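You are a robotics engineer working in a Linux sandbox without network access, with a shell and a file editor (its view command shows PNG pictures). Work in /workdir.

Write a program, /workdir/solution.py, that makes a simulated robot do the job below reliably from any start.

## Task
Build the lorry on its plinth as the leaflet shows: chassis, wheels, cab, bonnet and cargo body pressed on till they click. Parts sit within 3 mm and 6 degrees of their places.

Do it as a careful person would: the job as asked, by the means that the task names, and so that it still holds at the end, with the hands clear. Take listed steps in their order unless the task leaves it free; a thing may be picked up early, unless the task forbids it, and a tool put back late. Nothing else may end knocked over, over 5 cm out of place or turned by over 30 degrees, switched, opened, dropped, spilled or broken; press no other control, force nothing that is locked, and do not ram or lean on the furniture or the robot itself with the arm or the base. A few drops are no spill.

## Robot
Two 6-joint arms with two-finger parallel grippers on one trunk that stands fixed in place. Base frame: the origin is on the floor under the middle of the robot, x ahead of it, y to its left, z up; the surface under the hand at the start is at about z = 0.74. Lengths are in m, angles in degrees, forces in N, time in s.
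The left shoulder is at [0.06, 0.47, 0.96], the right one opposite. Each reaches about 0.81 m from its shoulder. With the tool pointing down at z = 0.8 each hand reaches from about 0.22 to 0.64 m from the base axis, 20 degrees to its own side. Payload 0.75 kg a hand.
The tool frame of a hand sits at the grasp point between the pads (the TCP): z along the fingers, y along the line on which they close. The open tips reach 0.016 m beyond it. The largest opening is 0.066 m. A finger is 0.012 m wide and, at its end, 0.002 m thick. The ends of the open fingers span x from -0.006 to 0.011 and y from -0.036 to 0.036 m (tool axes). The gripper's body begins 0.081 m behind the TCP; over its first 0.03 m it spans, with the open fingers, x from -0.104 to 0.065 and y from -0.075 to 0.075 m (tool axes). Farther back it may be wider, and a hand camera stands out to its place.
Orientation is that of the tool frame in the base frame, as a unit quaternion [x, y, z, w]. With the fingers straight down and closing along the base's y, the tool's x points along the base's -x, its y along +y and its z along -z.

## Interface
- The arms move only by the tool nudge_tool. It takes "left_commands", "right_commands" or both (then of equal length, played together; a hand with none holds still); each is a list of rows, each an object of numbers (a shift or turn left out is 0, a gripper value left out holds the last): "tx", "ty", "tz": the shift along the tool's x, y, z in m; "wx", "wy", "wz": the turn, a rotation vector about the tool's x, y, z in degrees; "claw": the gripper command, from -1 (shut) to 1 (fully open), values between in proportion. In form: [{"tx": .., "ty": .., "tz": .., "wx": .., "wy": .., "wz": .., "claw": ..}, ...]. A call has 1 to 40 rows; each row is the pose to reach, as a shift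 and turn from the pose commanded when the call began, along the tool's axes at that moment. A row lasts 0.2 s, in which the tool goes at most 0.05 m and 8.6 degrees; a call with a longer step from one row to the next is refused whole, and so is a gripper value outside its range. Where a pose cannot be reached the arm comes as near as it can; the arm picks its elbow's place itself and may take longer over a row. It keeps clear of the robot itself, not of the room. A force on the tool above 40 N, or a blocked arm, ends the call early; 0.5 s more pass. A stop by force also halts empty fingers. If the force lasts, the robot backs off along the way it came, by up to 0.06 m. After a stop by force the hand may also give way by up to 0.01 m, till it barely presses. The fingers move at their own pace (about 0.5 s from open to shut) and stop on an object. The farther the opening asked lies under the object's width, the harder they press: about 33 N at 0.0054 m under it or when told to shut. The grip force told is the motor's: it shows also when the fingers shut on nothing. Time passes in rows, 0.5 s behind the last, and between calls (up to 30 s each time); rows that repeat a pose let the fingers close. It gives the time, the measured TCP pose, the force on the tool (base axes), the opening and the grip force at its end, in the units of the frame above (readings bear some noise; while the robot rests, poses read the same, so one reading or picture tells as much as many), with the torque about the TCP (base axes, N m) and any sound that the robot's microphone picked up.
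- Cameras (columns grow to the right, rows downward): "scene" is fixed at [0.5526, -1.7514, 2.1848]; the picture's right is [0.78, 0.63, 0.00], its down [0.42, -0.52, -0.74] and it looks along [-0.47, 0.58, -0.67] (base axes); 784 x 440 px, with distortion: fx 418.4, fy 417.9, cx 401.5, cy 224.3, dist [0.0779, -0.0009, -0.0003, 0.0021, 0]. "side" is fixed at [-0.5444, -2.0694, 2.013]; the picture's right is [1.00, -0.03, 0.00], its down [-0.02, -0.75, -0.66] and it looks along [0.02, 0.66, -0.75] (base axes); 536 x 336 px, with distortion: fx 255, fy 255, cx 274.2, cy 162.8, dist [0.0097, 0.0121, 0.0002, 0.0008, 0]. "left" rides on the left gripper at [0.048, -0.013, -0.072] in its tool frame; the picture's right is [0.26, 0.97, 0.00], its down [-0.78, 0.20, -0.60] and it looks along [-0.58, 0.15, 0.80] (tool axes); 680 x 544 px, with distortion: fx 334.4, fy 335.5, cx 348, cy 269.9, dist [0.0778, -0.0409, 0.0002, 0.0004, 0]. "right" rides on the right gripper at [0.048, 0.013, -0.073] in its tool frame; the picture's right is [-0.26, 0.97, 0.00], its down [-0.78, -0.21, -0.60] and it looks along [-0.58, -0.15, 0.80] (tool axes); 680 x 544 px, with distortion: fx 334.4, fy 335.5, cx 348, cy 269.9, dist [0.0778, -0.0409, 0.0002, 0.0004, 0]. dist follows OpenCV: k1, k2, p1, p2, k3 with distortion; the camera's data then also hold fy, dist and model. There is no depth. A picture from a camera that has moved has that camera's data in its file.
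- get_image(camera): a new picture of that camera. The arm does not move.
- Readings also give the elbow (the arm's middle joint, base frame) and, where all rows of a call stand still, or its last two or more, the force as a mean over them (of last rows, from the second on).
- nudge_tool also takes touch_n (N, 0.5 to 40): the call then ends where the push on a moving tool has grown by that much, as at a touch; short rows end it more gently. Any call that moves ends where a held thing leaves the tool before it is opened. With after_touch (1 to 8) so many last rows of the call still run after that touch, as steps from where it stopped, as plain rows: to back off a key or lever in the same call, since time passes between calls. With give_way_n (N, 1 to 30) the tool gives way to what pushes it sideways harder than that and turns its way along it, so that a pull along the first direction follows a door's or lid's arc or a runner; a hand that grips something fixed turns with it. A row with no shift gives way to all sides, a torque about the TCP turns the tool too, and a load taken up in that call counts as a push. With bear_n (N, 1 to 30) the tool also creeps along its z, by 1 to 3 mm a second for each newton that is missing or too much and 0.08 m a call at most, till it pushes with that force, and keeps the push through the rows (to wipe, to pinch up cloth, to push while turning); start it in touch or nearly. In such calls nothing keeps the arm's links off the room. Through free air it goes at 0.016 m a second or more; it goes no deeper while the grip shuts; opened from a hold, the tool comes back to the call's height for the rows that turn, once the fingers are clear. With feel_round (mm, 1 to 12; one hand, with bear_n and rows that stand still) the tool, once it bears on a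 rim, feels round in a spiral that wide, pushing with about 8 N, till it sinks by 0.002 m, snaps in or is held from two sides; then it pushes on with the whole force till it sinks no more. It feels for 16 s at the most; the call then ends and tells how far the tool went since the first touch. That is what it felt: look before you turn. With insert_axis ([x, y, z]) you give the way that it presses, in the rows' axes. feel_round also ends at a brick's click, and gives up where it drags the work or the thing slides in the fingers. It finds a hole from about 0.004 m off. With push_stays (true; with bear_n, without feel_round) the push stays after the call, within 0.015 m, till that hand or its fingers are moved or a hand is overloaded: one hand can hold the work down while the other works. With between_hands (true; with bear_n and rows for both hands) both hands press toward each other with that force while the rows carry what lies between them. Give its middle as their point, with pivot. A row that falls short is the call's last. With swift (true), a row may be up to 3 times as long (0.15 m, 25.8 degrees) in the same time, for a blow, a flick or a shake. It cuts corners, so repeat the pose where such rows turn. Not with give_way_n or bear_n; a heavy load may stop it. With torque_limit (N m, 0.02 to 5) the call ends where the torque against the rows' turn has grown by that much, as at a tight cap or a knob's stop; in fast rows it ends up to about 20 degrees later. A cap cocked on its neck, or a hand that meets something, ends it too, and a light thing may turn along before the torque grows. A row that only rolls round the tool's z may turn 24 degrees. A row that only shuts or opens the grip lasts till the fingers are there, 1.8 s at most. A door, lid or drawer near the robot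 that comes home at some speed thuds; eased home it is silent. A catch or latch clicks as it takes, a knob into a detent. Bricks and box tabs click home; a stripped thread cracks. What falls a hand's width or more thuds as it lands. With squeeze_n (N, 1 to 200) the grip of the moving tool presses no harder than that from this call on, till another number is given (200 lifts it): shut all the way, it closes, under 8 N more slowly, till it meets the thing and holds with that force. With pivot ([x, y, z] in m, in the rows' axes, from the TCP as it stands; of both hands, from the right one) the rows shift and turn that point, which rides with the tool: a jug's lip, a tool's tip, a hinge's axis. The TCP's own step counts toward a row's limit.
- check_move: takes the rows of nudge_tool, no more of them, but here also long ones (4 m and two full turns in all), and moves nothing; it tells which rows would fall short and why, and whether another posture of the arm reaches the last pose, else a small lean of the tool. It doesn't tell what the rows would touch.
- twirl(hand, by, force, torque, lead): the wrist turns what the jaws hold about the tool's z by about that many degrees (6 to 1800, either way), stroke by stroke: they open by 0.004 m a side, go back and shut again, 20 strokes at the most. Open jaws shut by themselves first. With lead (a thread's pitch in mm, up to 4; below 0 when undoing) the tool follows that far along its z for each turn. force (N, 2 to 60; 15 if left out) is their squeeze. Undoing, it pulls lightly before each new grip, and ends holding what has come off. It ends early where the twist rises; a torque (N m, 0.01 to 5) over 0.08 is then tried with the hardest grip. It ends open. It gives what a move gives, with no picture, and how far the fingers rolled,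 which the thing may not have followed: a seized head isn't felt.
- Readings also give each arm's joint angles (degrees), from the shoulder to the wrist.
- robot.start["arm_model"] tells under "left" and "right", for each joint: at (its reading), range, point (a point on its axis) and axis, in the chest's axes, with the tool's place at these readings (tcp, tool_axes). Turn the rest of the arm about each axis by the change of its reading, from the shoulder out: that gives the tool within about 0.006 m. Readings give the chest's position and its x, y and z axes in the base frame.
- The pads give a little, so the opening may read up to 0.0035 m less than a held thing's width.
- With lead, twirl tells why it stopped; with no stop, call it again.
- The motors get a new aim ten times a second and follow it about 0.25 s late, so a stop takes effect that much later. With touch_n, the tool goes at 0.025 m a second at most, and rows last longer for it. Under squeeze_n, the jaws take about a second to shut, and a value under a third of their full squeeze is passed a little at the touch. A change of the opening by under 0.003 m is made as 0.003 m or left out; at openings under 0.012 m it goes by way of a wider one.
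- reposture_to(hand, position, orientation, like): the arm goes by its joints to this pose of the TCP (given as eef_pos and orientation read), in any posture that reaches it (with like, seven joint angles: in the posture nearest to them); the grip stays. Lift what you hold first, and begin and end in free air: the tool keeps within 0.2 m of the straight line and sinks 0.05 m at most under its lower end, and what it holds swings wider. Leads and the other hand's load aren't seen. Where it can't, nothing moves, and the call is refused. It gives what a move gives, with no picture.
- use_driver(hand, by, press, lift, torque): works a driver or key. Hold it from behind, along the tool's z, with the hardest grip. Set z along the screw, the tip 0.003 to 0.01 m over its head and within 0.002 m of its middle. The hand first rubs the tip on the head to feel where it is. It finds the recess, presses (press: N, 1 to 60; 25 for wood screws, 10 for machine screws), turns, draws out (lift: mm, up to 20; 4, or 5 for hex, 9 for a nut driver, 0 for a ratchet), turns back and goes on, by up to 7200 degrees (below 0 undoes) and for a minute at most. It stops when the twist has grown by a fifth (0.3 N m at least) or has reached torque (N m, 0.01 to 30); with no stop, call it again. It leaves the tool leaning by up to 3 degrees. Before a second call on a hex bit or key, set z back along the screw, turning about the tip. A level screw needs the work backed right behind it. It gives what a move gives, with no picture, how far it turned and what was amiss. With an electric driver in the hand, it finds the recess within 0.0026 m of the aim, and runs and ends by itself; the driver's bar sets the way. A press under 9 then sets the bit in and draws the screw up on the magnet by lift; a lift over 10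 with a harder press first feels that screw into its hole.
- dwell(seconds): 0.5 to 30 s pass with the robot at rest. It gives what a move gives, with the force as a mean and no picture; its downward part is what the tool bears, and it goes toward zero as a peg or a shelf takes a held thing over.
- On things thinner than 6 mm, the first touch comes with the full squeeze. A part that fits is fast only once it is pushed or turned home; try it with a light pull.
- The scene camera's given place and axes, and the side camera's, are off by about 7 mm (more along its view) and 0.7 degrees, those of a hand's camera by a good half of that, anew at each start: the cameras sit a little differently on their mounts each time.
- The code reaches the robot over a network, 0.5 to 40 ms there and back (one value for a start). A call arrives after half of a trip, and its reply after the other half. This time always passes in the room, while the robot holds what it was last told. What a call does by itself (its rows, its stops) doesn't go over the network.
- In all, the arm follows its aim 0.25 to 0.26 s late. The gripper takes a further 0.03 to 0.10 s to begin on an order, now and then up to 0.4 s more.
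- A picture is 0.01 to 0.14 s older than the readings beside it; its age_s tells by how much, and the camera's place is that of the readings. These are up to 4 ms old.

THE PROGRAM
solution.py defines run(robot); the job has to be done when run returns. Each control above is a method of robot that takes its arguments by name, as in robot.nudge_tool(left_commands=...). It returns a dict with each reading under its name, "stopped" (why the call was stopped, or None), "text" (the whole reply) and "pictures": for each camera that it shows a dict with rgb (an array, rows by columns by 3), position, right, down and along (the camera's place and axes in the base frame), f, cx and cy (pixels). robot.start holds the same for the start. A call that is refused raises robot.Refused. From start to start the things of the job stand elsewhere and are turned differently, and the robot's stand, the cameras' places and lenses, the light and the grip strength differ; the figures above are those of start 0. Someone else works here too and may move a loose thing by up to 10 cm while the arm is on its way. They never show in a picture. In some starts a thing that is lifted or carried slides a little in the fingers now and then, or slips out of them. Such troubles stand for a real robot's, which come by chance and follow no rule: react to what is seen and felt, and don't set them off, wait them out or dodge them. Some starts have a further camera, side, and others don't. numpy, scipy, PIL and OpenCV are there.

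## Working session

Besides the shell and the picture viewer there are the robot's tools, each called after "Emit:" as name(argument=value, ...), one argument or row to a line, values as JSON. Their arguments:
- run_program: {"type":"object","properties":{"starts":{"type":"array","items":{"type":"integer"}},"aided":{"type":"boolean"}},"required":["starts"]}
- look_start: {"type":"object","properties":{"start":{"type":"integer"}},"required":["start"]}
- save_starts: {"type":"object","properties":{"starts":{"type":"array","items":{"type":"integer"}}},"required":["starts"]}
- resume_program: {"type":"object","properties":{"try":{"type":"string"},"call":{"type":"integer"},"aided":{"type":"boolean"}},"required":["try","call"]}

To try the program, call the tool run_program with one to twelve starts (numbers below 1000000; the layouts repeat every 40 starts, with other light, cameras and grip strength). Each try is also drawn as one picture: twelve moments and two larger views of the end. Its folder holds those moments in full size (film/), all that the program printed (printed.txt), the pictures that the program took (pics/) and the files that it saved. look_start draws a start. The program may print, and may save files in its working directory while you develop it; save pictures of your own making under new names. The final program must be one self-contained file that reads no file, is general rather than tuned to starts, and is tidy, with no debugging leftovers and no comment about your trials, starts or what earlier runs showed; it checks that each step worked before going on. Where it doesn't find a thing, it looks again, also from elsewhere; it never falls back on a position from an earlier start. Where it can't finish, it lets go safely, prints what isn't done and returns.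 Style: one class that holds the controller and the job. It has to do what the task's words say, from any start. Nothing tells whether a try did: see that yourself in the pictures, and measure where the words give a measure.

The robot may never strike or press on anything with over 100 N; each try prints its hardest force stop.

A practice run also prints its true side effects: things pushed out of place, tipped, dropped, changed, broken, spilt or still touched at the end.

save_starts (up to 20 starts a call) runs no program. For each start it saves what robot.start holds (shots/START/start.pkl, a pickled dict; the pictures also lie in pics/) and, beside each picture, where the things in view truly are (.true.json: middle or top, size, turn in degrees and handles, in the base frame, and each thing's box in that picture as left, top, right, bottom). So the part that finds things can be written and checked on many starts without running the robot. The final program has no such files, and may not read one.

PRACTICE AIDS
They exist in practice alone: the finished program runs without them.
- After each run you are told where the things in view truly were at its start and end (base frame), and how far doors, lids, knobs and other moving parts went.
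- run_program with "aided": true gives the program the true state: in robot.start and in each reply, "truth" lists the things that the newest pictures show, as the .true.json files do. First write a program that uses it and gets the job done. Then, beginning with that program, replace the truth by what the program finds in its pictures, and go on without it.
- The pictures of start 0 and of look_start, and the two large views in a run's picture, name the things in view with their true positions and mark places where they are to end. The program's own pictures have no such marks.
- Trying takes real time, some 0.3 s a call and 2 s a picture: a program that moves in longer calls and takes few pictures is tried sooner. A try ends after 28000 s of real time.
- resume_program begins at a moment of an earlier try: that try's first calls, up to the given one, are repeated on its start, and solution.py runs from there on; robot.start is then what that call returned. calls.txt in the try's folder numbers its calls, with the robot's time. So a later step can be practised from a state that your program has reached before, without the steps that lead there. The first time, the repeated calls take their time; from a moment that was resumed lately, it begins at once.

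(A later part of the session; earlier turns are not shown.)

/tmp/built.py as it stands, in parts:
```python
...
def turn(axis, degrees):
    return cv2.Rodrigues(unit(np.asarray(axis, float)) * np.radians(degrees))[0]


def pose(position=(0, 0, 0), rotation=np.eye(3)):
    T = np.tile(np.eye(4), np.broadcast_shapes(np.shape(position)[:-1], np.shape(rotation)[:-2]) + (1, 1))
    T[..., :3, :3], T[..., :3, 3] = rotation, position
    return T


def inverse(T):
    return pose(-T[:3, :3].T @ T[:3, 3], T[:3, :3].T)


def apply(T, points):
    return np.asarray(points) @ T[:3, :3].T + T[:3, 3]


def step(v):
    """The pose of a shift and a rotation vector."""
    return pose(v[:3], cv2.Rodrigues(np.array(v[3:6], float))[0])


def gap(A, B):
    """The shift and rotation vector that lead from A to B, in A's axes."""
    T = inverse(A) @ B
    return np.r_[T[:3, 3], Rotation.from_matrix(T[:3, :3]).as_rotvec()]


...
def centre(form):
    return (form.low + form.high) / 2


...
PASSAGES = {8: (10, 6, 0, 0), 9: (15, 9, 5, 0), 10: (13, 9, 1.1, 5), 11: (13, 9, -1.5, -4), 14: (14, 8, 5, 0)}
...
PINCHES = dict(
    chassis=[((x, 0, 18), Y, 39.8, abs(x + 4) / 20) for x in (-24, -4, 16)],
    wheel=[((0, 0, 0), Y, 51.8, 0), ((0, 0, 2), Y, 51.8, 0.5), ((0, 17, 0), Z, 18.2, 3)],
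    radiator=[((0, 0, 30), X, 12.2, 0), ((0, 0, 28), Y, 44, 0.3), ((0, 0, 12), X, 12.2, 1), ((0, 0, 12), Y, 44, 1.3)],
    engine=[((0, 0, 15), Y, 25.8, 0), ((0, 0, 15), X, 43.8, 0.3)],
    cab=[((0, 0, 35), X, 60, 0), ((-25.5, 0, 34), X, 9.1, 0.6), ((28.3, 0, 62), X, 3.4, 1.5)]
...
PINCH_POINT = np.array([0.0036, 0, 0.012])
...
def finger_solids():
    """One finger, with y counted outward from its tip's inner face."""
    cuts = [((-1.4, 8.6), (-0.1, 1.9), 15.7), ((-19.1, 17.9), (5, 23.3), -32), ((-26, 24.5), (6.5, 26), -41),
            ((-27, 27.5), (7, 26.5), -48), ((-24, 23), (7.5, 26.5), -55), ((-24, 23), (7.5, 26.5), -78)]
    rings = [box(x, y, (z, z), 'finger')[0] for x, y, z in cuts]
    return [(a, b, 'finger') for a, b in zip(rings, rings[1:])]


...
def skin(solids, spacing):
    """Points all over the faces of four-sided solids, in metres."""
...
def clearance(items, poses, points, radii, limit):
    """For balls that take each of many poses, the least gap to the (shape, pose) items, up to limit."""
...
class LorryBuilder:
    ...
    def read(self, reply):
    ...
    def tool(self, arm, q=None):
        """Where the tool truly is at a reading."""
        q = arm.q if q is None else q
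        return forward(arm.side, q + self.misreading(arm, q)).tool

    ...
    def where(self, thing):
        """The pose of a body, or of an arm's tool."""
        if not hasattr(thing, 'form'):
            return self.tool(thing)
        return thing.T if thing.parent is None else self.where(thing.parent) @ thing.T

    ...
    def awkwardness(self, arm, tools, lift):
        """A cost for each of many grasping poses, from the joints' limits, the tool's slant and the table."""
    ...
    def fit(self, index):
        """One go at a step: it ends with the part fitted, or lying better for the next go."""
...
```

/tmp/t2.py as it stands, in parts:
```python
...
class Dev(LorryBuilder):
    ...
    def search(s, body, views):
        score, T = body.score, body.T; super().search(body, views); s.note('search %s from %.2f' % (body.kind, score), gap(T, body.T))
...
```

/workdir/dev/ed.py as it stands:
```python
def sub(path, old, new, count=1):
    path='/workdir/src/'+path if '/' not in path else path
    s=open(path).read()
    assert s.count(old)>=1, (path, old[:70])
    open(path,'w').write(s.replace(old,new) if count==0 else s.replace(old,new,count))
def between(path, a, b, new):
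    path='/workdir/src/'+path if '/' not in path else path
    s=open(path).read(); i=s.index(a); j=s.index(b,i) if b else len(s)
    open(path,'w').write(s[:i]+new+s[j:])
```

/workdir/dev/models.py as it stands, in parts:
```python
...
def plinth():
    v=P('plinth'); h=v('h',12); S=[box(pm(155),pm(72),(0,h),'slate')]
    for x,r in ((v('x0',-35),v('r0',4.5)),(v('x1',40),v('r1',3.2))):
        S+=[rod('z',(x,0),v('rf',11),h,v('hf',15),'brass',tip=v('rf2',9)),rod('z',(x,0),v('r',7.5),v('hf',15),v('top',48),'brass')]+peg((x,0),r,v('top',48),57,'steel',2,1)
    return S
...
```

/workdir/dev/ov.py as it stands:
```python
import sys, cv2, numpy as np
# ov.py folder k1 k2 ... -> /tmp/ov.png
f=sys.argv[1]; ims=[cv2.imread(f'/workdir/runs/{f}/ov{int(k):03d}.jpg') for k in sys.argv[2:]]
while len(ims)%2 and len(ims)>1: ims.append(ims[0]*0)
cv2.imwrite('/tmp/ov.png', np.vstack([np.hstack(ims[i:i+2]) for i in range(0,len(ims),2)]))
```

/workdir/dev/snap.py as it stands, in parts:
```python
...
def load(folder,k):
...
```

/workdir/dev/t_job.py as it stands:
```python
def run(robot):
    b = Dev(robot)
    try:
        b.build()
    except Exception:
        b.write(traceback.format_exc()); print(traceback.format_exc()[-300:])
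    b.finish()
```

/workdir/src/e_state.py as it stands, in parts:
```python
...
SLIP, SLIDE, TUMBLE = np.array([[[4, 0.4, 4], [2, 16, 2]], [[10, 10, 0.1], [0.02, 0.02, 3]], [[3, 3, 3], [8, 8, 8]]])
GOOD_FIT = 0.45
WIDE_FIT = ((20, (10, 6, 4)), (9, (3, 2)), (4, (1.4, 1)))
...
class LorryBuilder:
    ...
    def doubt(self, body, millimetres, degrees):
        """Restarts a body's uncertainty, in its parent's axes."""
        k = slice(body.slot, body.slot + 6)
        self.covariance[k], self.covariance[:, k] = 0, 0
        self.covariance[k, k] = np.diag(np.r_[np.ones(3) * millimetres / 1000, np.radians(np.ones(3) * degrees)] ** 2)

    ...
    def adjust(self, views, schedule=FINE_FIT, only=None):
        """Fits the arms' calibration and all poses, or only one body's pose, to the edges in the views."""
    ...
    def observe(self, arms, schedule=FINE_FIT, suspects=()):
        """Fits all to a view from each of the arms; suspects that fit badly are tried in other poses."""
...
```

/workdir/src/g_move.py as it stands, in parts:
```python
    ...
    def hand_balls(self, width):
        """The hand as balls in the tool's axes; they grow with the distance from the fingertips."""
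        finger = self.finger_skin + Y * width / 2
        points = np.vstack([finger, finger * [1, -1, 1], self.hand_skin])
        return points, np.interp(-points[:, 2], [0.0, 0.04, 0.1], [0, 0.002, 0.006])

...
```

```bash
cd /workdir; grep -E "SETBACK|: plan|again|heard: (pop|thud)|seat: (before|crept|result)|creep e" runs/030_start42/log.txt | awk '/10 seat/{f=1} f' | cut -c1-200 | head -70; python3 dev/ov.py 030_start41 184 185
```

```text
 1376 10 seat: plan left 6.5 regrasp False hands 0 [-5.7 -0.  46.3] [170.4   0.   57.9]
 1394 10 seat: SETBACK RuntimeError('the fingers cannot get at the seat') 
 1436 10 seat: plan left 7.2 regrasp False hands 0 [-5.7 -0.  46.3] [170.4   0.   57.9]
 1454 10 seat: SETBACK RuntimeError('the fingers cannot get at the seat') 
 1496 10 seat: plan left 7.9 regrasp False hands 0 [-5.7 -0.  46.3] [170.4   0.   57.9]
 1513 10 seat: SETBACK RuntimeError('the fingers cannot get at the seat') 
 1555 10 seat: plan left 8.0 regrasp True hands 0 [12.6  0.  49.4] [  -0.  -172.5   -0. ]
  creep e0 n11 (left/aside/press) 3.4/0.5/0 3.1/0.4/2 2.1/0.7/0 1.4/0.2/0 0.1/0.3/0 -0.4/0.1/1 -0.6/0.1/0 -0.7/0.2/1 -0.8/0.3/2 -0.8/0.4/3 -0.9/0.7/3
 1600 10 seat: plan left 4.7 regrasp False hands 0 [-1.4  0.  50. ] [  0. 135.   0.]
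 1639 10 seat: before [ 0.7  5.3 67. ] [0.2 0.7 0.5]
  creep e50 n118 (left/aside/press) 52.1/0.3/0 45.8/0.3/0 33.9/0.4/0 25.9/0.9/1 15.7/1.0/0 7.2/0.6/2 5.1/0.7/5 4.7/1.1/8 4.6/1.2/9 4.6/1.3/10 4.4/1.2/8 4.4/1.4/8 4.3/1.6/8 3.6/1.7/7 0.7/1.6/6
 1729 10 seat: crept [-0.1  0.5 14.4] [ 0.  -1.2  1.3]
 1736 10 seat: before [-0.9  0.7 14.5] [0.  0.2 0.1]
  #1207 nudge_ l n3 [ 0.1 -0.3  0.1] F[-1.4  1.7 -0.3] w24.8 g33 heard: pop
  creep e9 n21 (left/aside/press) 13.1/1.1/0 13.1/1.2/-0 12.2/0.4/0 11.9/0.3/1 11.0/0.4/0 10.9/0.6/0 10.0/0.4/0 8.9/0.5/0 8.2/0.6/0 7.5/0.8/0 7.2/0.9/-0 6.8/0.8/0 5.8/0.2/0 4.9/0.2/0 3.9/0.3/0 2.0/0.2
 1757 10 seat: crept [22.4 -0.4  6.7] [  1.7 -39.4   0.7]
 1772 10 seat: SETBACK RuntimeError('the seat sits badly in the fingers') 
  creep e0 n13 (left/aside/press) 2.5/1.6/0 1.6/2.8/0 1.1/2.3/-1 0.9/1.2/-1 0.7/0.9/0 0.6/0.8/2 0.4/0.7/3 0.1/0.9/3 -0.0/0.8/2 -0.0/0.8/3 -0.0/0.8/3 -0.0/0.7/3 -0.0/0.7/3
 1850 10 seat: plan left 5.5 regrasp False hands 0 [-1.4  0.  50. ] [  0. 135.   0.]
 1899 10 seat: before [ 1.2  5.6 65.5] [0.4 2.1 0. ]
  creep e50 n50 (left/aside/press) 51.1/4.0/0 50.4/0.8/1 50.0/0.8/1 47.3/0.3/0 45.0/1.0/0 40.9/1.1/0 35.8/1.0/0 32.4/0.7/0 28.8/0.5/1 24.5/0.5/0 21.5/0.7/0 15.8/0.3/0 11.1/0.5/0 7.1/0.1/0 3.6/0.9/0 0.
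 1941 10 seat: crept [ 0.3 -0.7  8.3] [ 0.2 -2.7  0.6]
 1950 10 seat: before [ 0.2  0.  12.5] [ 0.6 -0.1  0.1]
  creep e9 n20 (left/aside/press) 12.7/0.4/0 12.6/0.5/1 12.4/0.5/1 11.7/0.4/0 10.6/0.3/0 9.3/0.2/0 7.6/0.3/0 7.2/0.3/1 6.9/0.4/2 5.6/0.9/0 4.6/0.7/0 3.7/0.7/0 2.1/1.0/0 2.0/1.1/1 1.8/1.3/1 1.4/1.6/2 1
 1969 10 seat: crept [24.8 -1.1  9.3] [  1.2 -45.   -0.1]
 1985 10 seat: SETBACK RuntimeError('the seat sits badly in the fingers') 
  creep e0 n14 (left/aside/press) 3.6/1.0/0 2.5/0.9/0 2.4/1.1/1 2.1/1.5/-1 2.0/1.4/-1 1.7/1.3/0 1.7/1.1/0 1.7/1.1/0 1.1/0.5/-1 0.4/1.2/0 0.4/1.2/1 0.3/1.2/2 0.3/1.2/3 0.3/1.1/3
 2080 10 seat: plan left 6.3 regrasp False hands 0 [-1.4  0.  50. ] [  0. 135.   0.]
 2126 10 seat: before [ 1.3  5.7 67. ] [-0.3  0.1 -0. ]
  creep e50 n47 (left/aside/press) 53.0/3.8/-1 51.2/0.6/0 47.6/0.6/0 45.1/0.2/1 39.9/0.1/0 36.1/0.7/1 32.8/0.5/0 28.2/0.3/0 24.2/0.2/0 19.7/0.6/0 15.5/0.7/1 11.6/0.2/1 7.4/0.7/1 5.1/0.8/0 1.7/0.7/0 -1
 2163 10 seat: crept [-1.5 -1.6 11.2] [0.4 1.1 0.3]
 2181 10 seat: before [-1.5 -0.5 12.8] [-0.5  0.5  0.3]
  creep e9 n36 (left/aside/press) 12.3/1.7/1 12.0/1.0/2 11.4/0.5/0 10.0/0.7/0 9.4/1.2/-1 7.6/1.1/0 7.6/1.1/-1 7.9/0.5/-2 7.1/0.5/-2 6.2/1.0/-1 4.9/1.1/3 3.5/0.9/2 1.2/0.8/1 0.9/1.1/3 0.3/2.5/2 -0.3/3.
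 2213 10 seat: crept [23.8  0.3  7.8] [  2.6 -42.9   0.1]
 2228 10 seat: SETBACK RuntimeError('the seat sits badly in the fingers') 
  creep e0 n7 (left/aside/press) 3.0/0.8/0 2.4/0.9/-2 1.8/0.7/0 1.8/0.7/2 1.7/0.7/3 1.6/0.6/3 1.4/0.6/3
 2318 10 seat: plan left 6.7 regrasp False hands 0 [-5.7 -0.  46.3] [170.4   0.   57.9]
 2366 10 seat: before [ 0.6  4.2 67.1] [-0.1  0.   0.3]
  creep e50 n50 (left/aside/press) 53.5/2.2/0 52.7/0.6/0 49.9/1.0/1 48.9/0.7/-0 46.6/0.4/0 44.1/1.3/0 40.7/0.6/0 36.5/0.1/0 32.4/1.3/0 26.7/1.2/0 22.2/1.0/0 19.4/0.7/0 15.3/0.4/2 11.6/0.7/0 6.4/0.9/0 
 2406 10 seat: crept [-0.5 -0.1 10.4] [ 0.2 -0.4  0.9]
 2413 10 seat: before [-0.3  1.  12.2] [ 0.1  0.1 -0.1]
  creep e9 n17 (left/aside/press) 10.8/1.8/0 10.4/2.0/-0 9.2/2.1/0 8.5/1.1/-0 8.1/0.2/0 7.8/0.3/1 7.7/0.4/2 6.6/0.5/1 5.9/0.8/0 4.4/0.7/0 3.6/0.8/0 2.4/1.1/0 1.3/1.0/0 1.1/1.0/1 0.9/1.3/1 0.9/1.4/3 0.
 2428 10 seat: crept [ 0.5 -0.9  0.9] [0.1 0.5 0. ]
 2434 10 seat: again 7 
 2451 10 seat: SETBACK RuntimeError('no way to press') 
 2451 10 seat: again 8 
 2491 10 seat: again 0 
 2532 10 seat: again 7 
 2538 10 seat: SETBACK RuntimeError('no way to press') 
 2538 10 seat: again 8 
 2577 10 seat: again 0 
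 2616 10 seat: result [0.2 0.  0.5] score 0.43 click False 
 2616 11 seat: plan left 8.1 regrasp True hands 0 [12.6  0.  49.4] [  -0.  -172.5   -0. ]
  creep e0 n10 (left/aside/press) 3.4/0.4/0 2.5/0.8/0 2.3/0.7/0 2.0/0.6/1 1.8/0.5/0 0.9/0.8/0 0.8/0.9/0 0.8/1.0/1 0.8/1.1/1 0.8/1.1/1
 2658 11 seat: plan left 4.3 regrasp False hands 0 [-5.7 -0.  46.3] [170.4   0.   57.9]
 2695 11 seat: before [-2.  -2.9 67.6] [ 0.2 -0.   0.1]
  creep e50 n50 (left/aside/press) 54.3/2.6/-2 53.6/0.4/0 51.5/0.2/0 48.7/0.2/0 45.1/1.0/0 42.3/1.6/2 38.3/0.5/0 34.5/0.4/1 30.2/0.5/0 25.4/0.7/0 22.0/1.2/0 19.8/0.9/0 14.6/0.1/0 11.1/1.5/2 7.2/0.6/1 
 2734 11 seat: crept [-0.  -0.6 10.5] [ 0.5 -0.3  0.6]
 2740 11 seat: before [-0.3  0.4 12.4] [0.1 0.  0.3]
  creep e9 n25 (left/aside/press) 12.0/1.1/0 12.1/1.2/1 10.9/1.9/0 11.2/1.5/-3 11.2/1.4/-4 11.2/1.3/-5 11.2/1.4/-5 11.0/1.1/-5 10.6/0.6/-5 10.1/0.8/0 10.0/1.0/2 9.0/0.9/1 8.3/0.9/2 7.8/0.8/1 6.8/0.8/1
 2761 11 seat: crept [0.6 0.1 0.1] [-0.3 -0.   0.4]
 2767 11 seat: result [ 1.1 -0.2  1.3] score 0.51 click False 
 2767 12 windscreen: plan right 0.8 regrasp False hands 0 [ 0.   1.3 41.5] [114.9 114.9 -22.9]
 2789 12 windscreen: SETBACK RuntimeError('the fingers cannot get at the windscreen') 
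 2830 12 windscreen: plan right 0.8 regrasp False hands 0 [-0.  -1.3 41.5] [-114.9  114.9   22.9]
  creep e10 n27 (left/aside/press) 12.4/0.3/0 12.3/0.2/1 10.9/1.8/0 12.4/1.5/-2 12.4/1.3/-3 12.3/1.2/-4 12.1/1.1/-4 9.7/0.9/0 8.6/1.2/0 8.5/0.6/1 8.4/0.4/3 8.3/0.4/3 8.4/0.4/3 8.3/0.4/3 7.2/0.5/1 7.2/
 2926 13 roof: plan right 4.6 regrasp False hands 0 [ 0.  -6.6 17.2] [-119.3 -119.3  -15.7]
 2953 13 roof: SETBACK RuntimeError('stopped in row 5 (right hand): the held thing left the tool; the commanded pose is now the measured one') 
```

View /tmp/ov.png

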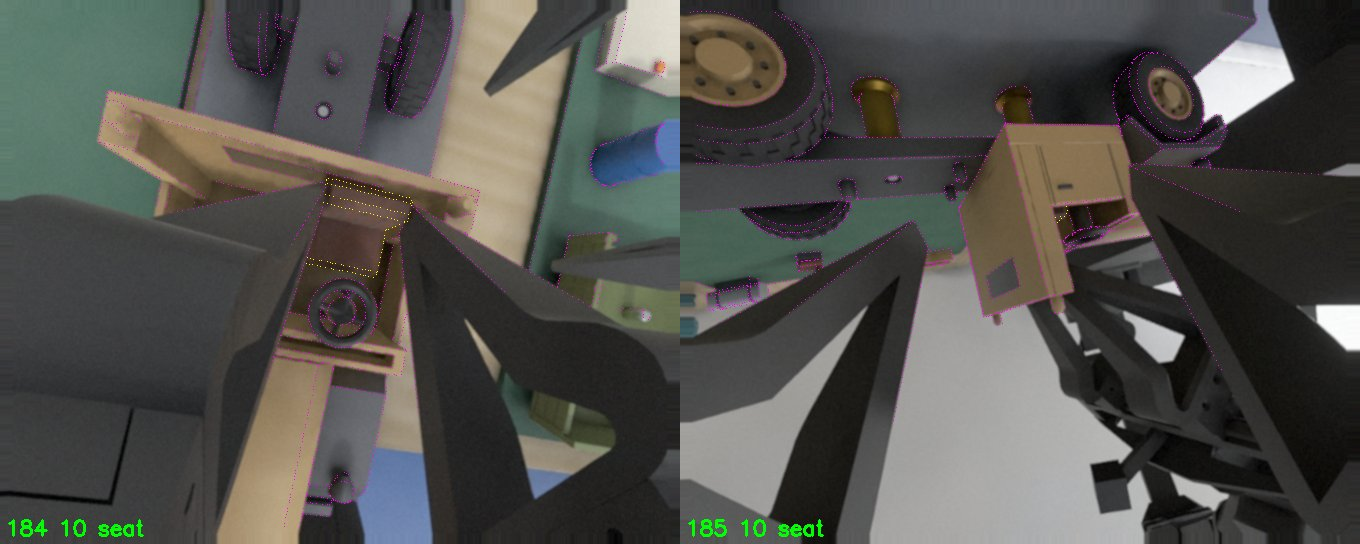

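```bash
cd /workdir; grep -nE -B4 -A8 "crept \[22.4" runs/030_start42/log.txt | cut -c1-250; sed -n 150,325p src/e_state.py
```

```text
709-  creep e9 n21 (left/aside/press) 13.1/1.1/0 13.1/1.2/-0 12.2/0.4/0 11.9/0.3/1 11.0/0.4/0 10.9/0.6/0 10.0/0.4/0 8.9/0.5/0 8.2/0.6/0 7.5/0.8/0 7.2/0.9/-0 6.8/0.8/0 5.8/0.2/0 4.9/0.2/0 3.9/0.3/0 2.0/0.2/0 2.0/0.3/1 1.9/0.3/2 1.8/0.5/4 1.6/0.9/5 1.4
710- 1757 10 seat: search seat from 0.38 [22.8  0.6  4.7] [  1.  -39.    1.5]
711- 1757 10 seat: search plinth from 0.42 [0. 0. 0.] [0. 0. 0.]
712-  look [222, 223] tool [ 0.2 -0.3 -1.4] plinth [ 0.7 -0.   0.1] hand [  9.6  -0.7  -1.   -1.7 -39.    0. ] left:0.67/87 righ:0.55/227 plin:0.42/2960 chas:0.40/2505 cab:0.29/1480 stee:0.13/248 seat:0.34/274 roof:0.54/212 carg:0.37/106 drum:0.59/27
713: 1757 10 seat: crept [22.4 -0.4  6.7] [  1.7 -39.4   0.7]
714-        truth: est-true rel. plinth [ 8.  -0.8 -0.6] tilt 0 (plinth [ 1.5 -2.4  0.6])
715-  #1234 nudge_ l n4 [-13.3  -0.3 -10.2] F[-0.3 -0.1 -1.7] w24.8 g33 
716- 1772 10 seat: search seat from 0.29 [-2.  -0.1 -0.8] [-0.8  3.6 -0.4]
717- 1772 10 seat: search plinth from 0.41 [0. 0. 0.] [0. 0. 0.]
718-  look [224, 225] tool [-0.2 -0.4 -0.2] plinth [-0.   0.1 -0. ] hand [-3.8  0.5  5.7  0.7 13.   0.7] left:0.74/85 righ:0.55/218 plin:0.40/3064 chas:0.39/2609 cab:0.26/1623 stee:0.12/301 seat:0.30/333 roof:0.55/217 carg:0.37/109 drum:0.61/247
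719- 1772 10 seat: SETBACK RuntimeError('the seat sits badly in the fingers') 
720-    at attempt><lambda>>fit>insert>lower>line_up>check_grip
721-  #1239 nudge_ l n10 [-20.7  -0.2 -40.5] F[-0.2 -0.6  0.4] w24.8 g33 
    def middle(self, body):
        return apply(self.where(body), centre(body.form))

    def attach(self, body, parent):
        """Lets a body ride on an arm, on another body or on nothing from now on."""
        T = self.where(body)
        body.parent, body.T = parent, np.eye(4)
        body.T = inverse(self.where(body)) @ T
        for arm in self.arms:
            arm.held = body if arm is parent else None if arm.held is body else arm.held

    def items(self, but=()):
        return [(b.form, self.where(b)) for b in self.bodies if b.found and not any(b is other for other in but)]

    def correct(self, change):
        for arm in self.arms:
            arm.calibration += change[arm.slot:arm.slot + 24]
        for body in self.bodies:
            pivot = pose(apply(body.T, centre(body.form)))
            body.T = pivot @ step(change[body.slot:body.slot + 6]) @ inverse(pivot) @ body.T

    # ------------------------------------------------------------ looking

    def look(self, arms):
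        """A view from each of the arms, once they are at rest."""
        self.read(self.robot.dwell(seconds=0.5))
        views = list(map(develop, [self.robot.get_image(camera=arm.name)['pictures'][arm.name] for arm in arms]))
        for arm, view in zip(arms, views):
            view.arm, view.q, view.opening, view.other = arm, arm.q, arm.width, self.limbs(self.other(arm))
            view.error, view.noise, view.camera = np.zeros(6), VIEW_NOISE, None
            fingers = np.median(view.tones[-100:-40, np.r_[10:60, -60:-10]], (0, 1))
            view.cast[1:] = (fingers - TONES[PAINTS.index('finger')])[1:]
        return views

    def camera(self, view):
        if view.camera is not None:
            return view.camera
        return self.tool(view.arm, view.q) @ step(view.error) @ view.arm.mount @ step(view.arm.calibration[12:18])

    def fingers(self, T, opening):
        return [(self.forms[name], T @ pose(Y * flip * opening / 2, np.diag([1, flip, 1])))
                for flip in (1, -1) for name in ('blade', 'knuckle')]

    def scene(self, view, column=0, size=0):
        """All that a view shows, in the camera's axes, and (with size) how it moves there as the state changes."""
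        arm, to_camera = view.arm, inverse(self.camera(view))
        tool = inverse(arm.mount @ step(arm.calibration[12:18]))
        items = self.fingers(tool, view.opening) + [(form, to_camera @ T) for form, T in view.other + [self.table]]
        owners = [arm, None, arm] + [None] * (len(items) - 3)
        for body in self.bodies:
            if body.found and not body.hidden:
                items.append((body.form, tool @ body.T if body.parent is arm else to_camera @ self.where(body)))
                owners.append(body)
        if not size:
            return items, owners
        on_hand = np.zeros((6, size))
        on_hand[:, arm.slot + 12:arm.slot + 18] = -np.eye(6)
        in_room = on_hand - adjoint(to_camera) @ self.arm_rates(arm, view.q, size)
        in_room[:, column:column + 6] = -adjoint(tool)
        rates = []
        for owner, (_, T) in zip(owners, items):
            rates.append(on_hand if self.rides(owner, arm) else in_room)
            while owner is not None and owner is not arm:
                own = np.zeros((6, size))
                if hasattr(owner, 'form'):
                    T = T @ inverse(owner.T)
                    own[:, owner.slot:owner.slot + 6] = adjoint(T @ pose(apply(owner.T, centre(owner.form))))
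                else:
                    own = adjoint(to_camera) @ self.arm_rates(owner, owner.q, size)
                rates[-1], owner = rates[-1] + own, owner.parent
        return items, owners, rates

    def arm_rates(self, arm, q, size):
        chain, rates = forward(arm.side, q + self.misreading(arm, q)), np.zeros((6, size))
        twists = np.c_[np.cross(chain.points, chain.axes), chain.axes].T
        rates[:, arm.slot:arm.slot + 24] = np.c_[twists, twists * gravity_load(arm.side, q), np.zeros((6, 6)), twists]
        return rates

    def balance(self, view):
        """Takes the picture's exposure and colour cast from the surfaces that should show in it."""
        uv = pixel_grid((0, 0), view.size, 16)
        paint = cast(self.scene(view)[0], np.zeros(3), sight(view, uv)).paint
        known = np.isin(paint, [PAINTS.index(name) for name in ('mat', 'slate', 'olive', 'tan')]) & usable(view, uv)
        if known.sum() > 30:
            view.cast = np.median(sample(view.tones, uv[known]) - TONES[paint[known]], 0)

    def edge_terms(self, views, reach, only):
        """For each view and thing in it: its edge points' candidates, and how they move with the state."""
        terms, first = [], len(self.covariance)
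        for k, view in enumerate(views):
            items, owners, rates = self.scene(view, first + 6 * k, first + 6 * len(views))
            chosen = [i for i, owner in enumerate(owners)
                      if owner is not None and (only is None or self.rides(owner, only))]
            edges = outline(view, items, chosen, 3.0)
            if len(edges.uv):
                offsets, merits = edge_candidates(view, edges, reach)
                motion = edge_rates(view, edges)
                terms += [
                    Record(owner=owners[i], offsets=offsets[m], merits=merits[m], motion=motion[m], rates=rates[i])
                    for i in chosen if (m := edges.item == i).any()]
        return terms

    def adjust(self, views, schedule=FINE_FIT, only=None):
        """Fits the arms' calibration and all poses, or only one body's pose, to the edges in the views."""
        first = len(self.covariance)
        prior = block_diag(self.covariance, *[np.diag(view.noise ** 2) for view in views])
        moved = np.concatenate([np.zeros(first)] + [view.error for view in views])
        free = np.arange(len(prior)) if only is None else only.slot + np.arange(6)
        information = np.linalg.inv(prior[np.ix_(free, free)])
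        for reach, blurs in schedule:
            for view in views if only is None else ():
                self.balance(view)
            terms, change = self.edge_terms(views, reach, only), np.zeros(len(prior))
            for blur in np.repeat(blurs, 3):
                matrix, pull = information.copy(), -information @ moved[free]
                for term in terms:
                    aim, term.trust = assign(term.offsets, term.merits, term.motion @ (term.rates @ change), blur)
                    faith = np.clip(term.trust.mean() * 6 - 1.2, 0.02, 1)
                    weights = term.trust * faith / blur ** 2 / (1 + len(aim) / 80)
                    rates, weighted = term.rates[:, free], term.motion.T * weights
                    matrix += rates.T @ (weighted @ term.motion @ rates)
                    pull += rates.T @ (weighted @ aim)
                change[free] = np.linalg.solve(matrix, pull)
            self.correct(change)
            moved += change
            for view, error in zip(views, moved[first:].reshape(-1, 6)):
                view.error = error.copy()
        if only is None:
            self.covariance = np.linalg.inv(matrix)[:first, :first]
        for body in self.bodies if only is None else [only]:
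            body.seen, score = self.agreement(body, [term for term in terms if self.rides(term.owner, body)])
            kept = 0 if only else max(1 - body.seen / 100, 0)
            body.score = kept * body.score + (1 - kept) * score

    @staticmethod
    def agreement(body, terms):
        """The number of a body's edge points and their mean trust; a long body has to agree both along and across."""
        trust = np.concatenate([np.zeros(0)] + [term.trust for term in terms])
        score = trust.sum() / (len(trust) + 1)
        if terms and body.form.size > 0.15:
            pulls = np.vstack([term.motion @ term.rates[:, body.slot:body.slot + 3] for term in terms])
            pulls = (pulls @ body.T[:3, :2]) ** 2
            pulls /= pulls.sum(1, keepdims=True) + 1e-9
            score = min(score, *(trust @ pulls + 20 * score) / (pulls.sum(0) + 20) + 0.06)
        return len(trust), score

    def search(self, body, views):
        """Fits a body from other poses near its own, and keeps one that is clearly better."""
        held = any(body is arm.held for arm in self.arms)
        spread = SLIP if held else TUMBLE if body.kind in PINCHES else SLIDE
        pivot, start = pose(PINCH_POINT if held else apply(body.T, centre(body.form))), body.T
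        best = 1.15 * max(body.score, 0.38 * (spread is SLIDE)) ** 2 * body.seen, start
        self.doubt(body, *spread)
        for shift, angles in self.random.normal(size=(10, 2, 3)) * spread:
            body.T = pivot @ step(np.r_[shift / 1000, np.radians(angles)]) @ inverse(pivot) @ start
            self.adjust(views, WIDE_FIT, only=body)
            best = max(best, (body.score ** 2 * body.seen, body.T), key=lambda fit: fit[0])
            if body.score > GOOD_FIT + 0.05 and best[1] is body.T:
                break
        body.T = best[1]
        self.doubt(body, *spread / 3)

    def observe(self, arms, schedule=FINE_FIT, suspects=()):
        """Fits all to a view from each of the arms; suspects that fit badly are tried in other poses."""
        views = self.look(arms)
        for view in views:
            view.noise = VIEW_NOISE / 5
            self.fade(view.arm, 1)
        self.adjust(views, schedule)
        for body in suspects:
            if body.score < GOOD_FIT and body.seen > 40:
                self.search(body, views)
                self.adjust(views)
        for view in views:
            view.camera = self.camera(view)
        return views
```

```bash
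cd /workdir; cat > /tmp/s1.py <<'EOF'
import glob,re
import numpy as np
for f in sorted(glob.glob('runs/02[5-8]_*/log.txt')+glob.glob('runs/030_*/log.txt')):
    L=open(f).read().splitlines()
    for i,l in enumerate(L):
        m=re.search(r'search (\w+) from ([\d.]+) \[(.*?)\] \[(.*?)\]',l)
        if m and m[1]!='plinth':
            v=np.array((m[3]+' '+m[4]).split(),float)
            if np.abs(v[:3]).max()>2 or np.abs(v[3:]).max()>4:
                nxt=next(x for x in L[i:] if x.startswith('  look'))
                sc=re.findall(m[1][:4]+r':([\d.]+/\d+)',nxt)
                tr=next((x.strip()[:60] for x in L[i:i+6] if 'truth' in x),'')
                print(f[5:16],l[:6],m[1],m[2],v[:3].round(),v[3:].round(),'->',sc[:3],'hand' in nxt,tr[27:])
EOF
python3 /tmp/s1.py | cut -c1-170
```

```text
026_start16   667  roof 0.24 [-0.  5. -3.] [-2. -1. -1.] -> ['0.30/311'] True 
026_start16   677  roof 0.24 [ 0. -6. -0.] [ 0. -0.  0.] -> ['0.56/632'] True 
027_start0/  2142  drum 0.27 [ 1. -0. -6.] [-1. -1. -2.] -> ['0.38/179'] True 
027_start11   916  wheel 0.31 [ 1. -0. -0.] [-0. -6. -1.] -> ['0.44/620'] True 
027_start11   971  wheel 0.20 [ 1. -0.  1.] [ -1. -12.  -1.] -> ['0.38/659'] True 
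027_start11  1334  engine 0.39 [-3. -0. -0.] [0. 5. 0.] -> ['0.45/381'] True 
027_start11  3131  cargo 0.35 [ 0.  1. -3.] [ 5. -1.  0.] -> ['0.39/646'] False 
027_start11  3501  drum 0.31 [ 3. -1. -4.] [-0.  2. -2.] -> ['0.39/197', '0.11/44'] False  [ 0.8  1.3 -0.3] tilt 0 (plinth 
027_start2/   842  engine 0.38 [-4. -1. -3.] [-1.  6. -0.] -> ['0.42/405'] True 
027_start2/  1419  seat 0.24 [-12.   0.   5.] [ 1. 17. -0.] -> ['0.50/432'] True  [ 0.4 -0.8  0.4] tilt 18 (plinth
027_start2/  2243  drum 0.31 [-11.  -2.   2.] [-4. 17.  2.] -> ['0.34/172', '0.24/160'] True 
027_start2/  2252  drum 0.22 [11.  1. -1.] [  2. -15.  -1.] -> ['0.32/247', '0.32/190'] True 
027_start2/  2291  drum 0.28 [12. -0.  6.] [ -0. -20.   1.] -> ['0.35/253', '0.34/194'] True  [0.2 4.1 4.5] tilt 1 (plinth [ 0
027_start2/  2321  drum 0.37 [-10.   2.   3.] [ 5. 15.  0.] -> ['0.53/80'] True 
027_start27   297  chassis 0.21 [-3.  0. -2.] [ 0. 10.  0.] -> ['0.59/998'] True  [-75.1  -2.    0.1] tilt 13 (pli
027_start27   412  chassis 0.29 [-15.   0.   1.] [ 1. 11.  1.] -> ['0.51/1158'] True  [-84.9  -3.4   3.3] tilt 14 (pli
027_start3/  2047  drum 0.32 [-2. -1. -2.] [ 0. -1. -2.] -> ['0.35/250'] False  [0.3 1.5 0.3] tilt 0 (plinth [-7
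027_start3/  2101  drum 0.27 [-1.  0. -3.] [-0. -2. -1.] -> ['0.32/175', '0.28/307'] True 
028_start46  1298  steering 0.18 [-2.  1.  1.] [2. 3. 4.] -> ['0.19/280'] True  [-1.4 -0.5  0.2] tilt 3 (plinth 
028_start46  1626  seat 0.34 [ 4. -1. -0.] [-0. -5. -3.] -> ['0.37/340', '0.59/96'] True 
028_start46  2084  seat 0.34 [0. 2. 3.] [ 3. -1. -0.] -> ['0.45/161', '0.37/333'] True  [ 0.2 -2.   0.7] tilt 8 (plinth 
028_start50  1332  steering 0.10 [12. -1.  3.] [ -1. -18.   0.] -> ['0.32/436'] True 
028_start50  1364  steering 0.13 [ 5. -0.  4.] [  0. -11.  -0.] -> ['0.38/453'] True  [-0.5 -0.2  0.1] tilt 8 (plinth 
028_start50  1370  steering 0.27 [4. 0. 1.] [ 1. -6.  2.] -> ['0.35/394'] True 
028_start50  1396  steering 0.42 [-5. -0. -0.] [-0. 11. -1.] -> ['0.50/294'] True 
028_start50  1492  steering 0.07 [-3.  1.  5.] [ 2. 10.  0.] -> ['0.08/322'] True  [ 11.9   1.  -14.6] tilt 77 (pli
028_start50  1498  steering 0.06 [-8. -2.  8.] [-3. 26.  1.] -> ['0.11/391'] True 
028_start50  1525  steering 0.11 [-23.   1.   1.] [ 1. 32. -1.] -> ['0.38/283'] True 
028_start50  1600  steering 0.26 [ 1. -2. -0.] [-2. -4. -4.] -> ['0.38/295'] True 
028_start50  1649  steering 0.06 [10. -0.  7.] [  1. -25.  -2.] -> ['0.17/271'] True 
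028_start50  1662  steering 0.20 [ 7. -1.  0.] [-3. -6.  0.] -> ['0.25/282'] True 
028_start50  1677  steering 0.15 [ 2. -9. -0.] [ 1.  2. -1.] -> ['0.54/214'] False 
028_start50  1830  steering 0.10 [-14.   2.   5.] [ 3. 26.  2.] -> ['0.13/367'] True  [-0.9 -2.2  1.2] tilt 21 (plinth
028_start50  1883  steering 0.12 [-9.  1. -3.] [ 2. 20. -2.] -> ['0.23/130'] True  [-2.4 -2.6 -4.2] tilt 14 (plinth
028_start50  1890  steering 0.03 [-1.  2.  4.] [ 8. -8.  8.] -> ['0.05/304'] False 
028_start51   372  chassis 0.19 [ 5. -0. -8.] [-1.  3.  1.] -> ['0.51/491'] True 
028_start76  1294  engine 0.36 [-3. -0. -1.] [-1.  5.  0.] -> ['0.38/421'] True 
028_start76  1302  engine 0.38 [-2.  0.  0.] [0. 4. 0.] -> ['0.44/528'] True  [-0.7  0.4  0.7] tilt 1 (plinth 
028_start76  2564  cargo 0.25 [-1. -0. -4.] [-9. -0.  2.] -> ['0.39/985'] False 
030_start41   893  engine 0.42 [ 0.  0. -3.] [-2.  0.  0.] -> ['0.46/391'] True 
030_start42  1757  seat 0.38 [23.  1.  5.] [  1. -39.   2.] -> ['0.34/274'] True  [ 8.  -0.8 -0.6] tilt 0 (plinth 
030_start42  1810  seat 0.32 [-16.  -0.   8.] [ 0. 25.  0.] -> ['0.49/381'] True 
030_start42  1969  seat 0.28 [25.  0.  8.] [  1. -45.   0.] -> ['0.25/347'] True  [ 8.8 -1.3  0.7] tilt 2 (plinth 
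030_start42  1985  seat 0.24 [-3.  1. -0.] [ 1.  6. -1.] -> ['0.28/346'] True 
030_start42  2023  seat 0.32 [-18.  -1.   8.] [-1. 34.  1.] -> ['0.58/387'] True 
030_start42  2213  seat 0.24 [24.  2.  8.] [  3. -46.   0.] -> ['0.27/290'] True  [ 7.3 -0.5 -0.2] tilt 3 (plinth 
030_start42  2265  seat 0.32 [-18.  -0.   8.] [-0. 32.  0.] -> ['0.52/383'] True 
030_start44  3193  tank 0.44 [-8.  0.  2.] [ 1. 23.  0.] -> ['0.45/500'] True 
030_start44  3202  tank 0.43 [ 8. -0.  2.] [ -0. -22.  -0.] -> ['0.49/603'] True 
030_start47  1888  seat 0.40 [-0.  2.  1.] [ 3. -0. -1.] -> ['0.48/264'] True  [ 0.2  0.9 -0.5] tilt 5 (plinth 
030_start47  1896  seat 0.43 [ 2. -0.  1.] [-3. -8. -0.] -> ['0.40/217', '0.53/230'] False 
030_start52   282  wheel 0.13 [5. 0. 5.] [  4. -30.   3.] -> ['0.18/707', '0.40/127', '0.41/110'] True 
030_start52   308  wheel 0.08 [-1. -8.  0.] [-4.  5.  3.] -> ['0.10/598', '0.31/79', '0.29/70'] False 
030_start54  2116  tank 0.38 [14. -0.  4.] [ -1. -34.   1.] -> ['0.46/502'] True 
030_start54  2148  tank 0.39 [-11.  -0.   2.] [-0. 29. -0.] -> ['0.63/482'] True 
030_start54  2220  tank 0.42 [ 5.  0. -8.] [  3. -13.   0.] -> ['0.45/359'] True 
030_start54  2229  tank 0.34 [-7.  0. 10.] [-2. 14. -0.] -> ['0.48/631'] True 
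030_start54  2343  tank 0.42 [ 5. -1. -0.] [-2. -6.  1.] -> ['0.44/485'] True 
030_start59  1033  engine 0.40 [-5.  0. -0.] [ 0. 12.  2.] -> ['0.46/379'] True 
030_start59  1042  engine 0.42 [ 1. -0. -0.] [-1. -5. -1.] -> ['0.46/512'] True 
030_start59  1813  seat 0.30 [-3. -0.  1.] [-1. -0. -1.] -> ['0.32/143'] True  [-2.  -0.8 -0. ] tilt 2 (plinth 
```

```bash
cd /workdir; cat > /tmp/e2.py <<'EOF'
from ed import *
between('e_state.py','    def search(self, body, views):','    def observe(self, arms','''    def search(self, body, views):
        """Fits a body from other poses near its own, and keeps one that is the more clearly better the farther off."""
        held = any(body is arm.held for arm in self.arms)
        spread = SLIP if held else TUMBLE if body.kind in PINCHES else SLIDE
        pivot, start, seen = pose(PINCH_POINT if held else apply(body.T, centre(body.form))), body.T, body.seen
        best = max(body.score, 0.38 * (spread is SLIDE)) ** 2 * seen, start
        self.doubt(body, *spread)
        for shift, angles in self.random.normal(size=(10, 2, 3)) * spread:
            body.T = pivot @ step(np.r_[shift / 1000, np.radians(angles)]) @ inverse(pivot) @ start
            self.adjust(views, WIDE_FIT, only=body)
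            merit = body.score ** 2 * min(body.seen, seen) / (1.12 + 1.4 * np.linalg.norm(gap(start, body.T)[3:]))
            best = max(best, (merit, body.T), key=lambda fit: fit[0])
            if body.score > GOOD_FIT + 0.05 and best[1] is body.T:
                break
        body.T = best[1]
        self.doubt(body, *spread / 3)

''')
EOF
dev/py /tmp/e2.py; sh dev/mk.sh dev/t_job.py; cat dev/replay.py | head -20; cat > /tmp/g1.py <<'EOF'
from snap import *
np.set_printoptions(precision=1, suppress=True, linewidth=220)
b,arm,view,tag=load('030_start41',184)
print(tag,b.plinth.T[:3,3]*1e3)
seat=b.parts[10]; seat.parent=None; arm.held=None; seat.found=False
place=b.place(10)
items=b.items()
for px,pz in ((7.5,38),(4.5,39),(3,39),(3,41),(4.5,41),(6,41),(6,36),(4.5,34),(7.5,41)):
  for spin in (0,180):
    out=[]
    for lean in (22.5,30,37.5,45,52.5,60,67.5):
        R=turn(Y,180-lean)@turn(Z,spin)
        T=pose(np.array([px,0,pz])/1e3-R@PINCH_POINT,R)
        pts,rad=b.hand_balls(0.0244)
        way=np.array([place@pose((0,0,z))@T for z in (0,0.004,0.008,0.013,0.02,0.03)])
        g=clearance(items,way,pts,rad*0,0.01)
        c=[b.awkwardness(a,way[:1],Z*0.075)[0] for a in b.arms]
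        gp=clearance([b.platform],way[:1],pts,rad,0.03)[0]
        # pad overlap with backrest
        u,v=np.meshgrid(np.linspace(-8,14,89),np.linspace(0,15.7,63)); ok=(u>-1.4-(15.7-v)*0.371)&(u<8.6+(15.7-v)*0.195)
        P=apply(T,np.c_[u[ok],0*u[ok],v[ok]]/1e3)*1e3; area=((P[:,0]>5.1)&(P[:,0]<12)&(P[:,2]<42.1)).sum()/16
        out.append('%4.1f/%3.0f/%3.1f%s'%(g.min()*1e3,area,min(c[0],9.9),'!' if gp<0.006 else ' '))
    print(px,pz,'%3d'%spin,' | '.join(out))
EOF
dev/py /tmp/g1.py
```

```text
"""offline: rebuild the survey state from a run's raw.pkl"""
import pickle,glob,os,sys,time
sys.path.insert(0,'/workdir/dev')
import build; build.load(globals())
from truth import truth
np.set_printoptions(precision=2,suppress=True,linewidth=200)
RUNS={int(d.split('start')[1]):d for d in sorted(glob.glob('/workdir/runs/009_start*')+glob.glob('/workdir/runs/01[0-3]_start*')) if os.path.exists(d+'/raw.pkl')}
def replay(start,folder=None):
    raw=pickle.load(open((folder or RUNS[start])+'/raw.pkl','rb'))
    class R:
        start=raw[0][2]
        def get_image(s,camera):
            c,p,r=raw.pop(0); assert c==camera; b.read(r); return {'pictures':{c:p}}
    b=LorryBuilder(R()); b.face=lambda *a,**k:None; b.park=lambda *a,**k:None
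    return b,b.survey()
def overlay(b,view,scale=1,only=None,crop=None):
    items,owners=b.scene(view)
    im=cv2.resize(np.clip(view.rgb,0,255).astype(np.uint8),None,fx=scale,fy=scale,interpolation=cv2.INTER_CUBIC)
    ch=[i for i,o in enumerate(owners) if o is not None and (only is None or any(o is x for x in only))]
    if ch:
10 seat [385.   79.3 740.1]
7.5 38   0 -3.9/ 53/0.3  | -3.9/ 54/0.4  | -2.5/ 55/0.5  | -1.5/ 56/0.7  | -3.0/ 56/0.9  | -2.8/ 57/1.1  | -7.9/ 58/1.4 
7.5 38 180 -3.8/ 53/0.3  | -2.5/ 54/0.4  | -1.4/ 55/0.5  | -1.1/ 56/0.7  | -0.5/ 56/0.9! |  0.1/ 58/1.1! | -6.0/ 59/1.4!
4.5 39   0 -3.4/ 31/0.3  | -1.9/ 29/0.4  | -1.1/ 28/0.5  |  0.1/ 27/0.7  | -2.0/ 26/0.9  | -3.6/ 26/1.1  | -7.5/ 26/1.4 
4.5 39 180 -1.5/ 29/0.3  | -1.0/ 28/0.4  |  0.1/ 27/0.5  |  0.3/ 26/0.7  |  0.3/ 26/0.9! |  1.2/ 26/1.1! | -3.3/ 26/1.4!
3 39   0 -2.0/ 21/0.3  | -1.0/ 19/0.4  |  0.3/ 18/0.5  |  0.3/ 17/0.7  | -2.0/ 15/0.9  | -3.6/ 14/1.1  | -7.5/ 13/1.4 
3 39 180 -0.6/ 19/0.3  |  0.3/ 18/0.4  |  0.3/ 17/0.5  |  1.0/ 16/0.7  |  1.8/ 15/0.9! |  1.8/ 14/1.1! | -3.1/ 13/1.4!
3 41   0 -2.0/ 14/0.3  | -1.0/ 12/0.4  |  0.3/ 11/0.5  |  0.3/ 10/0.7  | -0.0/  8/0.9  | -1.6/  7/1.1  | -5.5/  7/1.4 
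3 41 180 -0.6/ 13/0.3  |  0.3/ 12/0.4  |  0.3/ 11/0.5  |  1.0/ 10/0.7  |  1.8/  8/0.9! |  1.8/  7/1.1! | -1.7/  7/1.4!
4.5 41   0 -3.4/ 21/0.3  | -1.9/ 19/0.4  | -1.1/ 18/0.5  |  0.1/ 17/0.7  | -0.0/ 16/0.9  | -1.6/ 17/1.1  | -5.5/ 18/1.4 
4.5 41 180 -1.5/ 20/0.3  | -1.0/ 19/0.4  |  0.1/ 18/0.5  |  0.3/ 17/0.7  |  0.3/ 16/0.9! |  1.2/ 17/1.1! | -3.2/ 18/1.4!
6 41   0 -3.9/ 28/0.3  | -2.8/ 27/0.4  | -1.7/ 27/0.5  | -1.1/ 27/0.7  | -0.1/ 27/0.9  | -1.6/ 27/1.1  | -5.5/ 28/1.4 
6 41 180 -2.5/ 28/0.3  | -1.5/ 27/0.4  | -1.1/ 27/0.5  | -0.2/ 27/0.7  |  0.3/ 27/0.9! |  0.3/ 28/1.1! | -4.7/ 28/1.4!
6 36   0 -3.9/ 62/0.3  | -2.8/ 59/0.4  | -1.7/ 57/0.5  | -1.1/ 56/0.7  | -1.3/ 55/0.9  | -3.5/ 54/1.1  | -8.0/ 53/1.4 
6 36 180 -2.5/ 57/0.3  | -1.5/ 55/0.4  | -1.1/ 53/0.5  | -0.2/ 53/0.7  |  0.3/ 52/0.9! |  0.3/ 52/1.1! | -4.8/ 52/1.4!
4.5 34   0 -3.4/ 56/0.3  | -1.9/ 52/0.4  | -1.1/ 47/0.5  |  0.1/ 44/0.7  | -3.0/ 41/0.9  | -5.0/ 39/1.1  | -8.0/ 37/1.4 
4.5 34 180 -1.5/ 49/0.3  | -1.0/ 45/0.4  |  0.1/ 41/0.5  |  0.3/ 38/0.7  |  0.3/ 36/0.9! | -0.4/ 35/1.1! | -3.7/ 34/1.4!
7.5 41   0 -3.9/ 33/0.3  | -3.9/ 33/0.4  | -2.5/ 34/0.5  | -1.5/ 35/0.7  | -1.1/ 36/0.9  | -1.6/ 36/1.1  | -5.5/ 37/1.4 
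7.5 41 180 -3.8/ 33/0.3  | -2.5/ 33/0.4  | -1.4/ 34/0.5  | -1.1/ 36/0.7  | -0.5/ 36/0.9! |  0.3/ 37/1.1! | -4.7/ 38/1.4!
```

```bash
cd /workdir; cat > /tmp/g2.py <<'EOF'
from snap import *
np.set_printoptions(precision=1, suppress=True, linewidth=220)
import sys
b,arm,view,tag=load(sys.argv[1],int(sys.argv[2]))
k=int(tag.split()[0]); seat=b.parts[k]; arm=seat.parent
place=b.place(k); print(tag,'seat rel place',gap(place,b.where(seat))*[1e3,1e3,1e3,57,57,57],'pinch in seat',apply(inverse(seat.T),PINCH_POINT)*1e3, 'tool z in seat',inverse(seat.T)[:3,2]*100)
fing=skin(finger_solids()[:2],0.7)+Y*(arm.width)/2
pts=np.vstack([fing,fing*[1,-1,1]])
cab=b.parts[7]; C=inverse(b.where(cab))
items=b.items([seat])
sh=np.array(PASSAGES[k][2:])/1e3
def worst(T):
    P=apply(T,pts); g=clearance(items,pose(P),np.zeros((1,3)),0.0,0.004); j=g.argmin()
    P2=apply(T@seat.T,seat.form.points); P2=P2[seat.form.points[:,2]>0.001]; g2=clearance(items,pose(P2),np.zeros((1,3)),0.0,0.004); j2=g2.argmin()
    return '%4.1f at %s seat %4.1f at %s'%(g[j]*1e3,apply(C,P[j])*1e3,g2[j2]*1e3,apply(C,P2[j2])*1e3)
print('now',worst(b.tool(arm)))
for z in (30,24,20,16,13,9,5,0):
    print(z,' | '.join(worst(place@pose(np.r_[s,z/1e3])@inverse(seat.T)) for s in (sh,sh*0)))
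EOF
dev/py /tmp/g2.py 030_start41 184; grep -n "look \[2[12]" runs/030_start42/log.txt | cut -c1-40 | head -8
```

```text
10 seat seat rel place [ 1.5  2.2 13.2 -0.   0.   0.6] pinch in seat [ 4.5 -0.5 40.4] tool z in seat [ 58.9  -0.3 -80.8]
now -0.1 at [ 18.4 -38.2  71.8] seat  1.2 at [ 25.4 -30.6  63.7]
30  4.0 at [-36.6 -35.3 104.3] seat  1.7 at [ 24.9 -22.9  48.6] |  1.8 at [ 21.4 -36.5  80.8] seat  1.3 at [ -0.2 -22.3  48.6]
24  2.8 at [23.8 -2.1 73.3] seat  1.2 at [  0.9 -22.3  46.4] |  1.3 at [ 18.  -36.8  73.1] seat  0.4 at [ -0.2 -21.3  46.4]
20  2.8 at [23.8 -2.1 69.3] seat  1.7 at [24.9 -3.6 52.4] |  0.5 at [ 18.9 -37.6  72.2] seat  2.2 at [ -0.2 -23.3  42.4]
16  2.3 at [ 16.2 -35.8  74.2] seat  1.7 at [24.9 -3.6 49.4] | -0.5 at [ 18.9 -38.8  71.4] seat  2.8 at [23.8 -8.6 50.4]
13  1.7 at [ 17.1 -36.4  73.5] seat  1.7 at [24.9 -3.6 62.5] | -0.7 at [ 19.  -38.9  69.3] seat  2.8 at [23.8 -8.6 47.4]
9  1.1 at [ 17.3 -37.   71.3] seat  1.7 at [24.9 -3.6 48.5] | -0.7 at [ 19.  -38.9  65.3] seat  2.8 at [ 23.8 -18.3  60. ]
5  1.1 at [ 17.3 -37.   67.3] seat  1.7 at [24.9 -3.6 53.5] | -0.7 at [ 19.  -38.9  61.3] seat  2.8 at [23.8 -8.6 51.5]
0  1.1 at [ 17.3 -37.   62.3] seat  1.1 at [  9.4 -28.5  18.6] | -0.7 at [ 19.  -38.9  56.3] seat  1.5 at [23.8 -8.1 10.4]
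64:  look [21, 22] tool [0.  0.1 0. ] pl
673:  look [210] tool [-0.1 -0.9 -0.5] p
677:  look [211] tool [ 0.4 -0.  -0.2] p
679:  look [212] tool [-0.1 -0.2 -0.1] p
684:  look [213] tool [-1.3 -0.7 -1.2] p
687:  look [214, 215] tool [-0.3 -0.  -0
693:  look [216, 217] tool [-0.6  0.1 -0
697:  look [218, 219] tool [ 0.1 -0.7 -0
```

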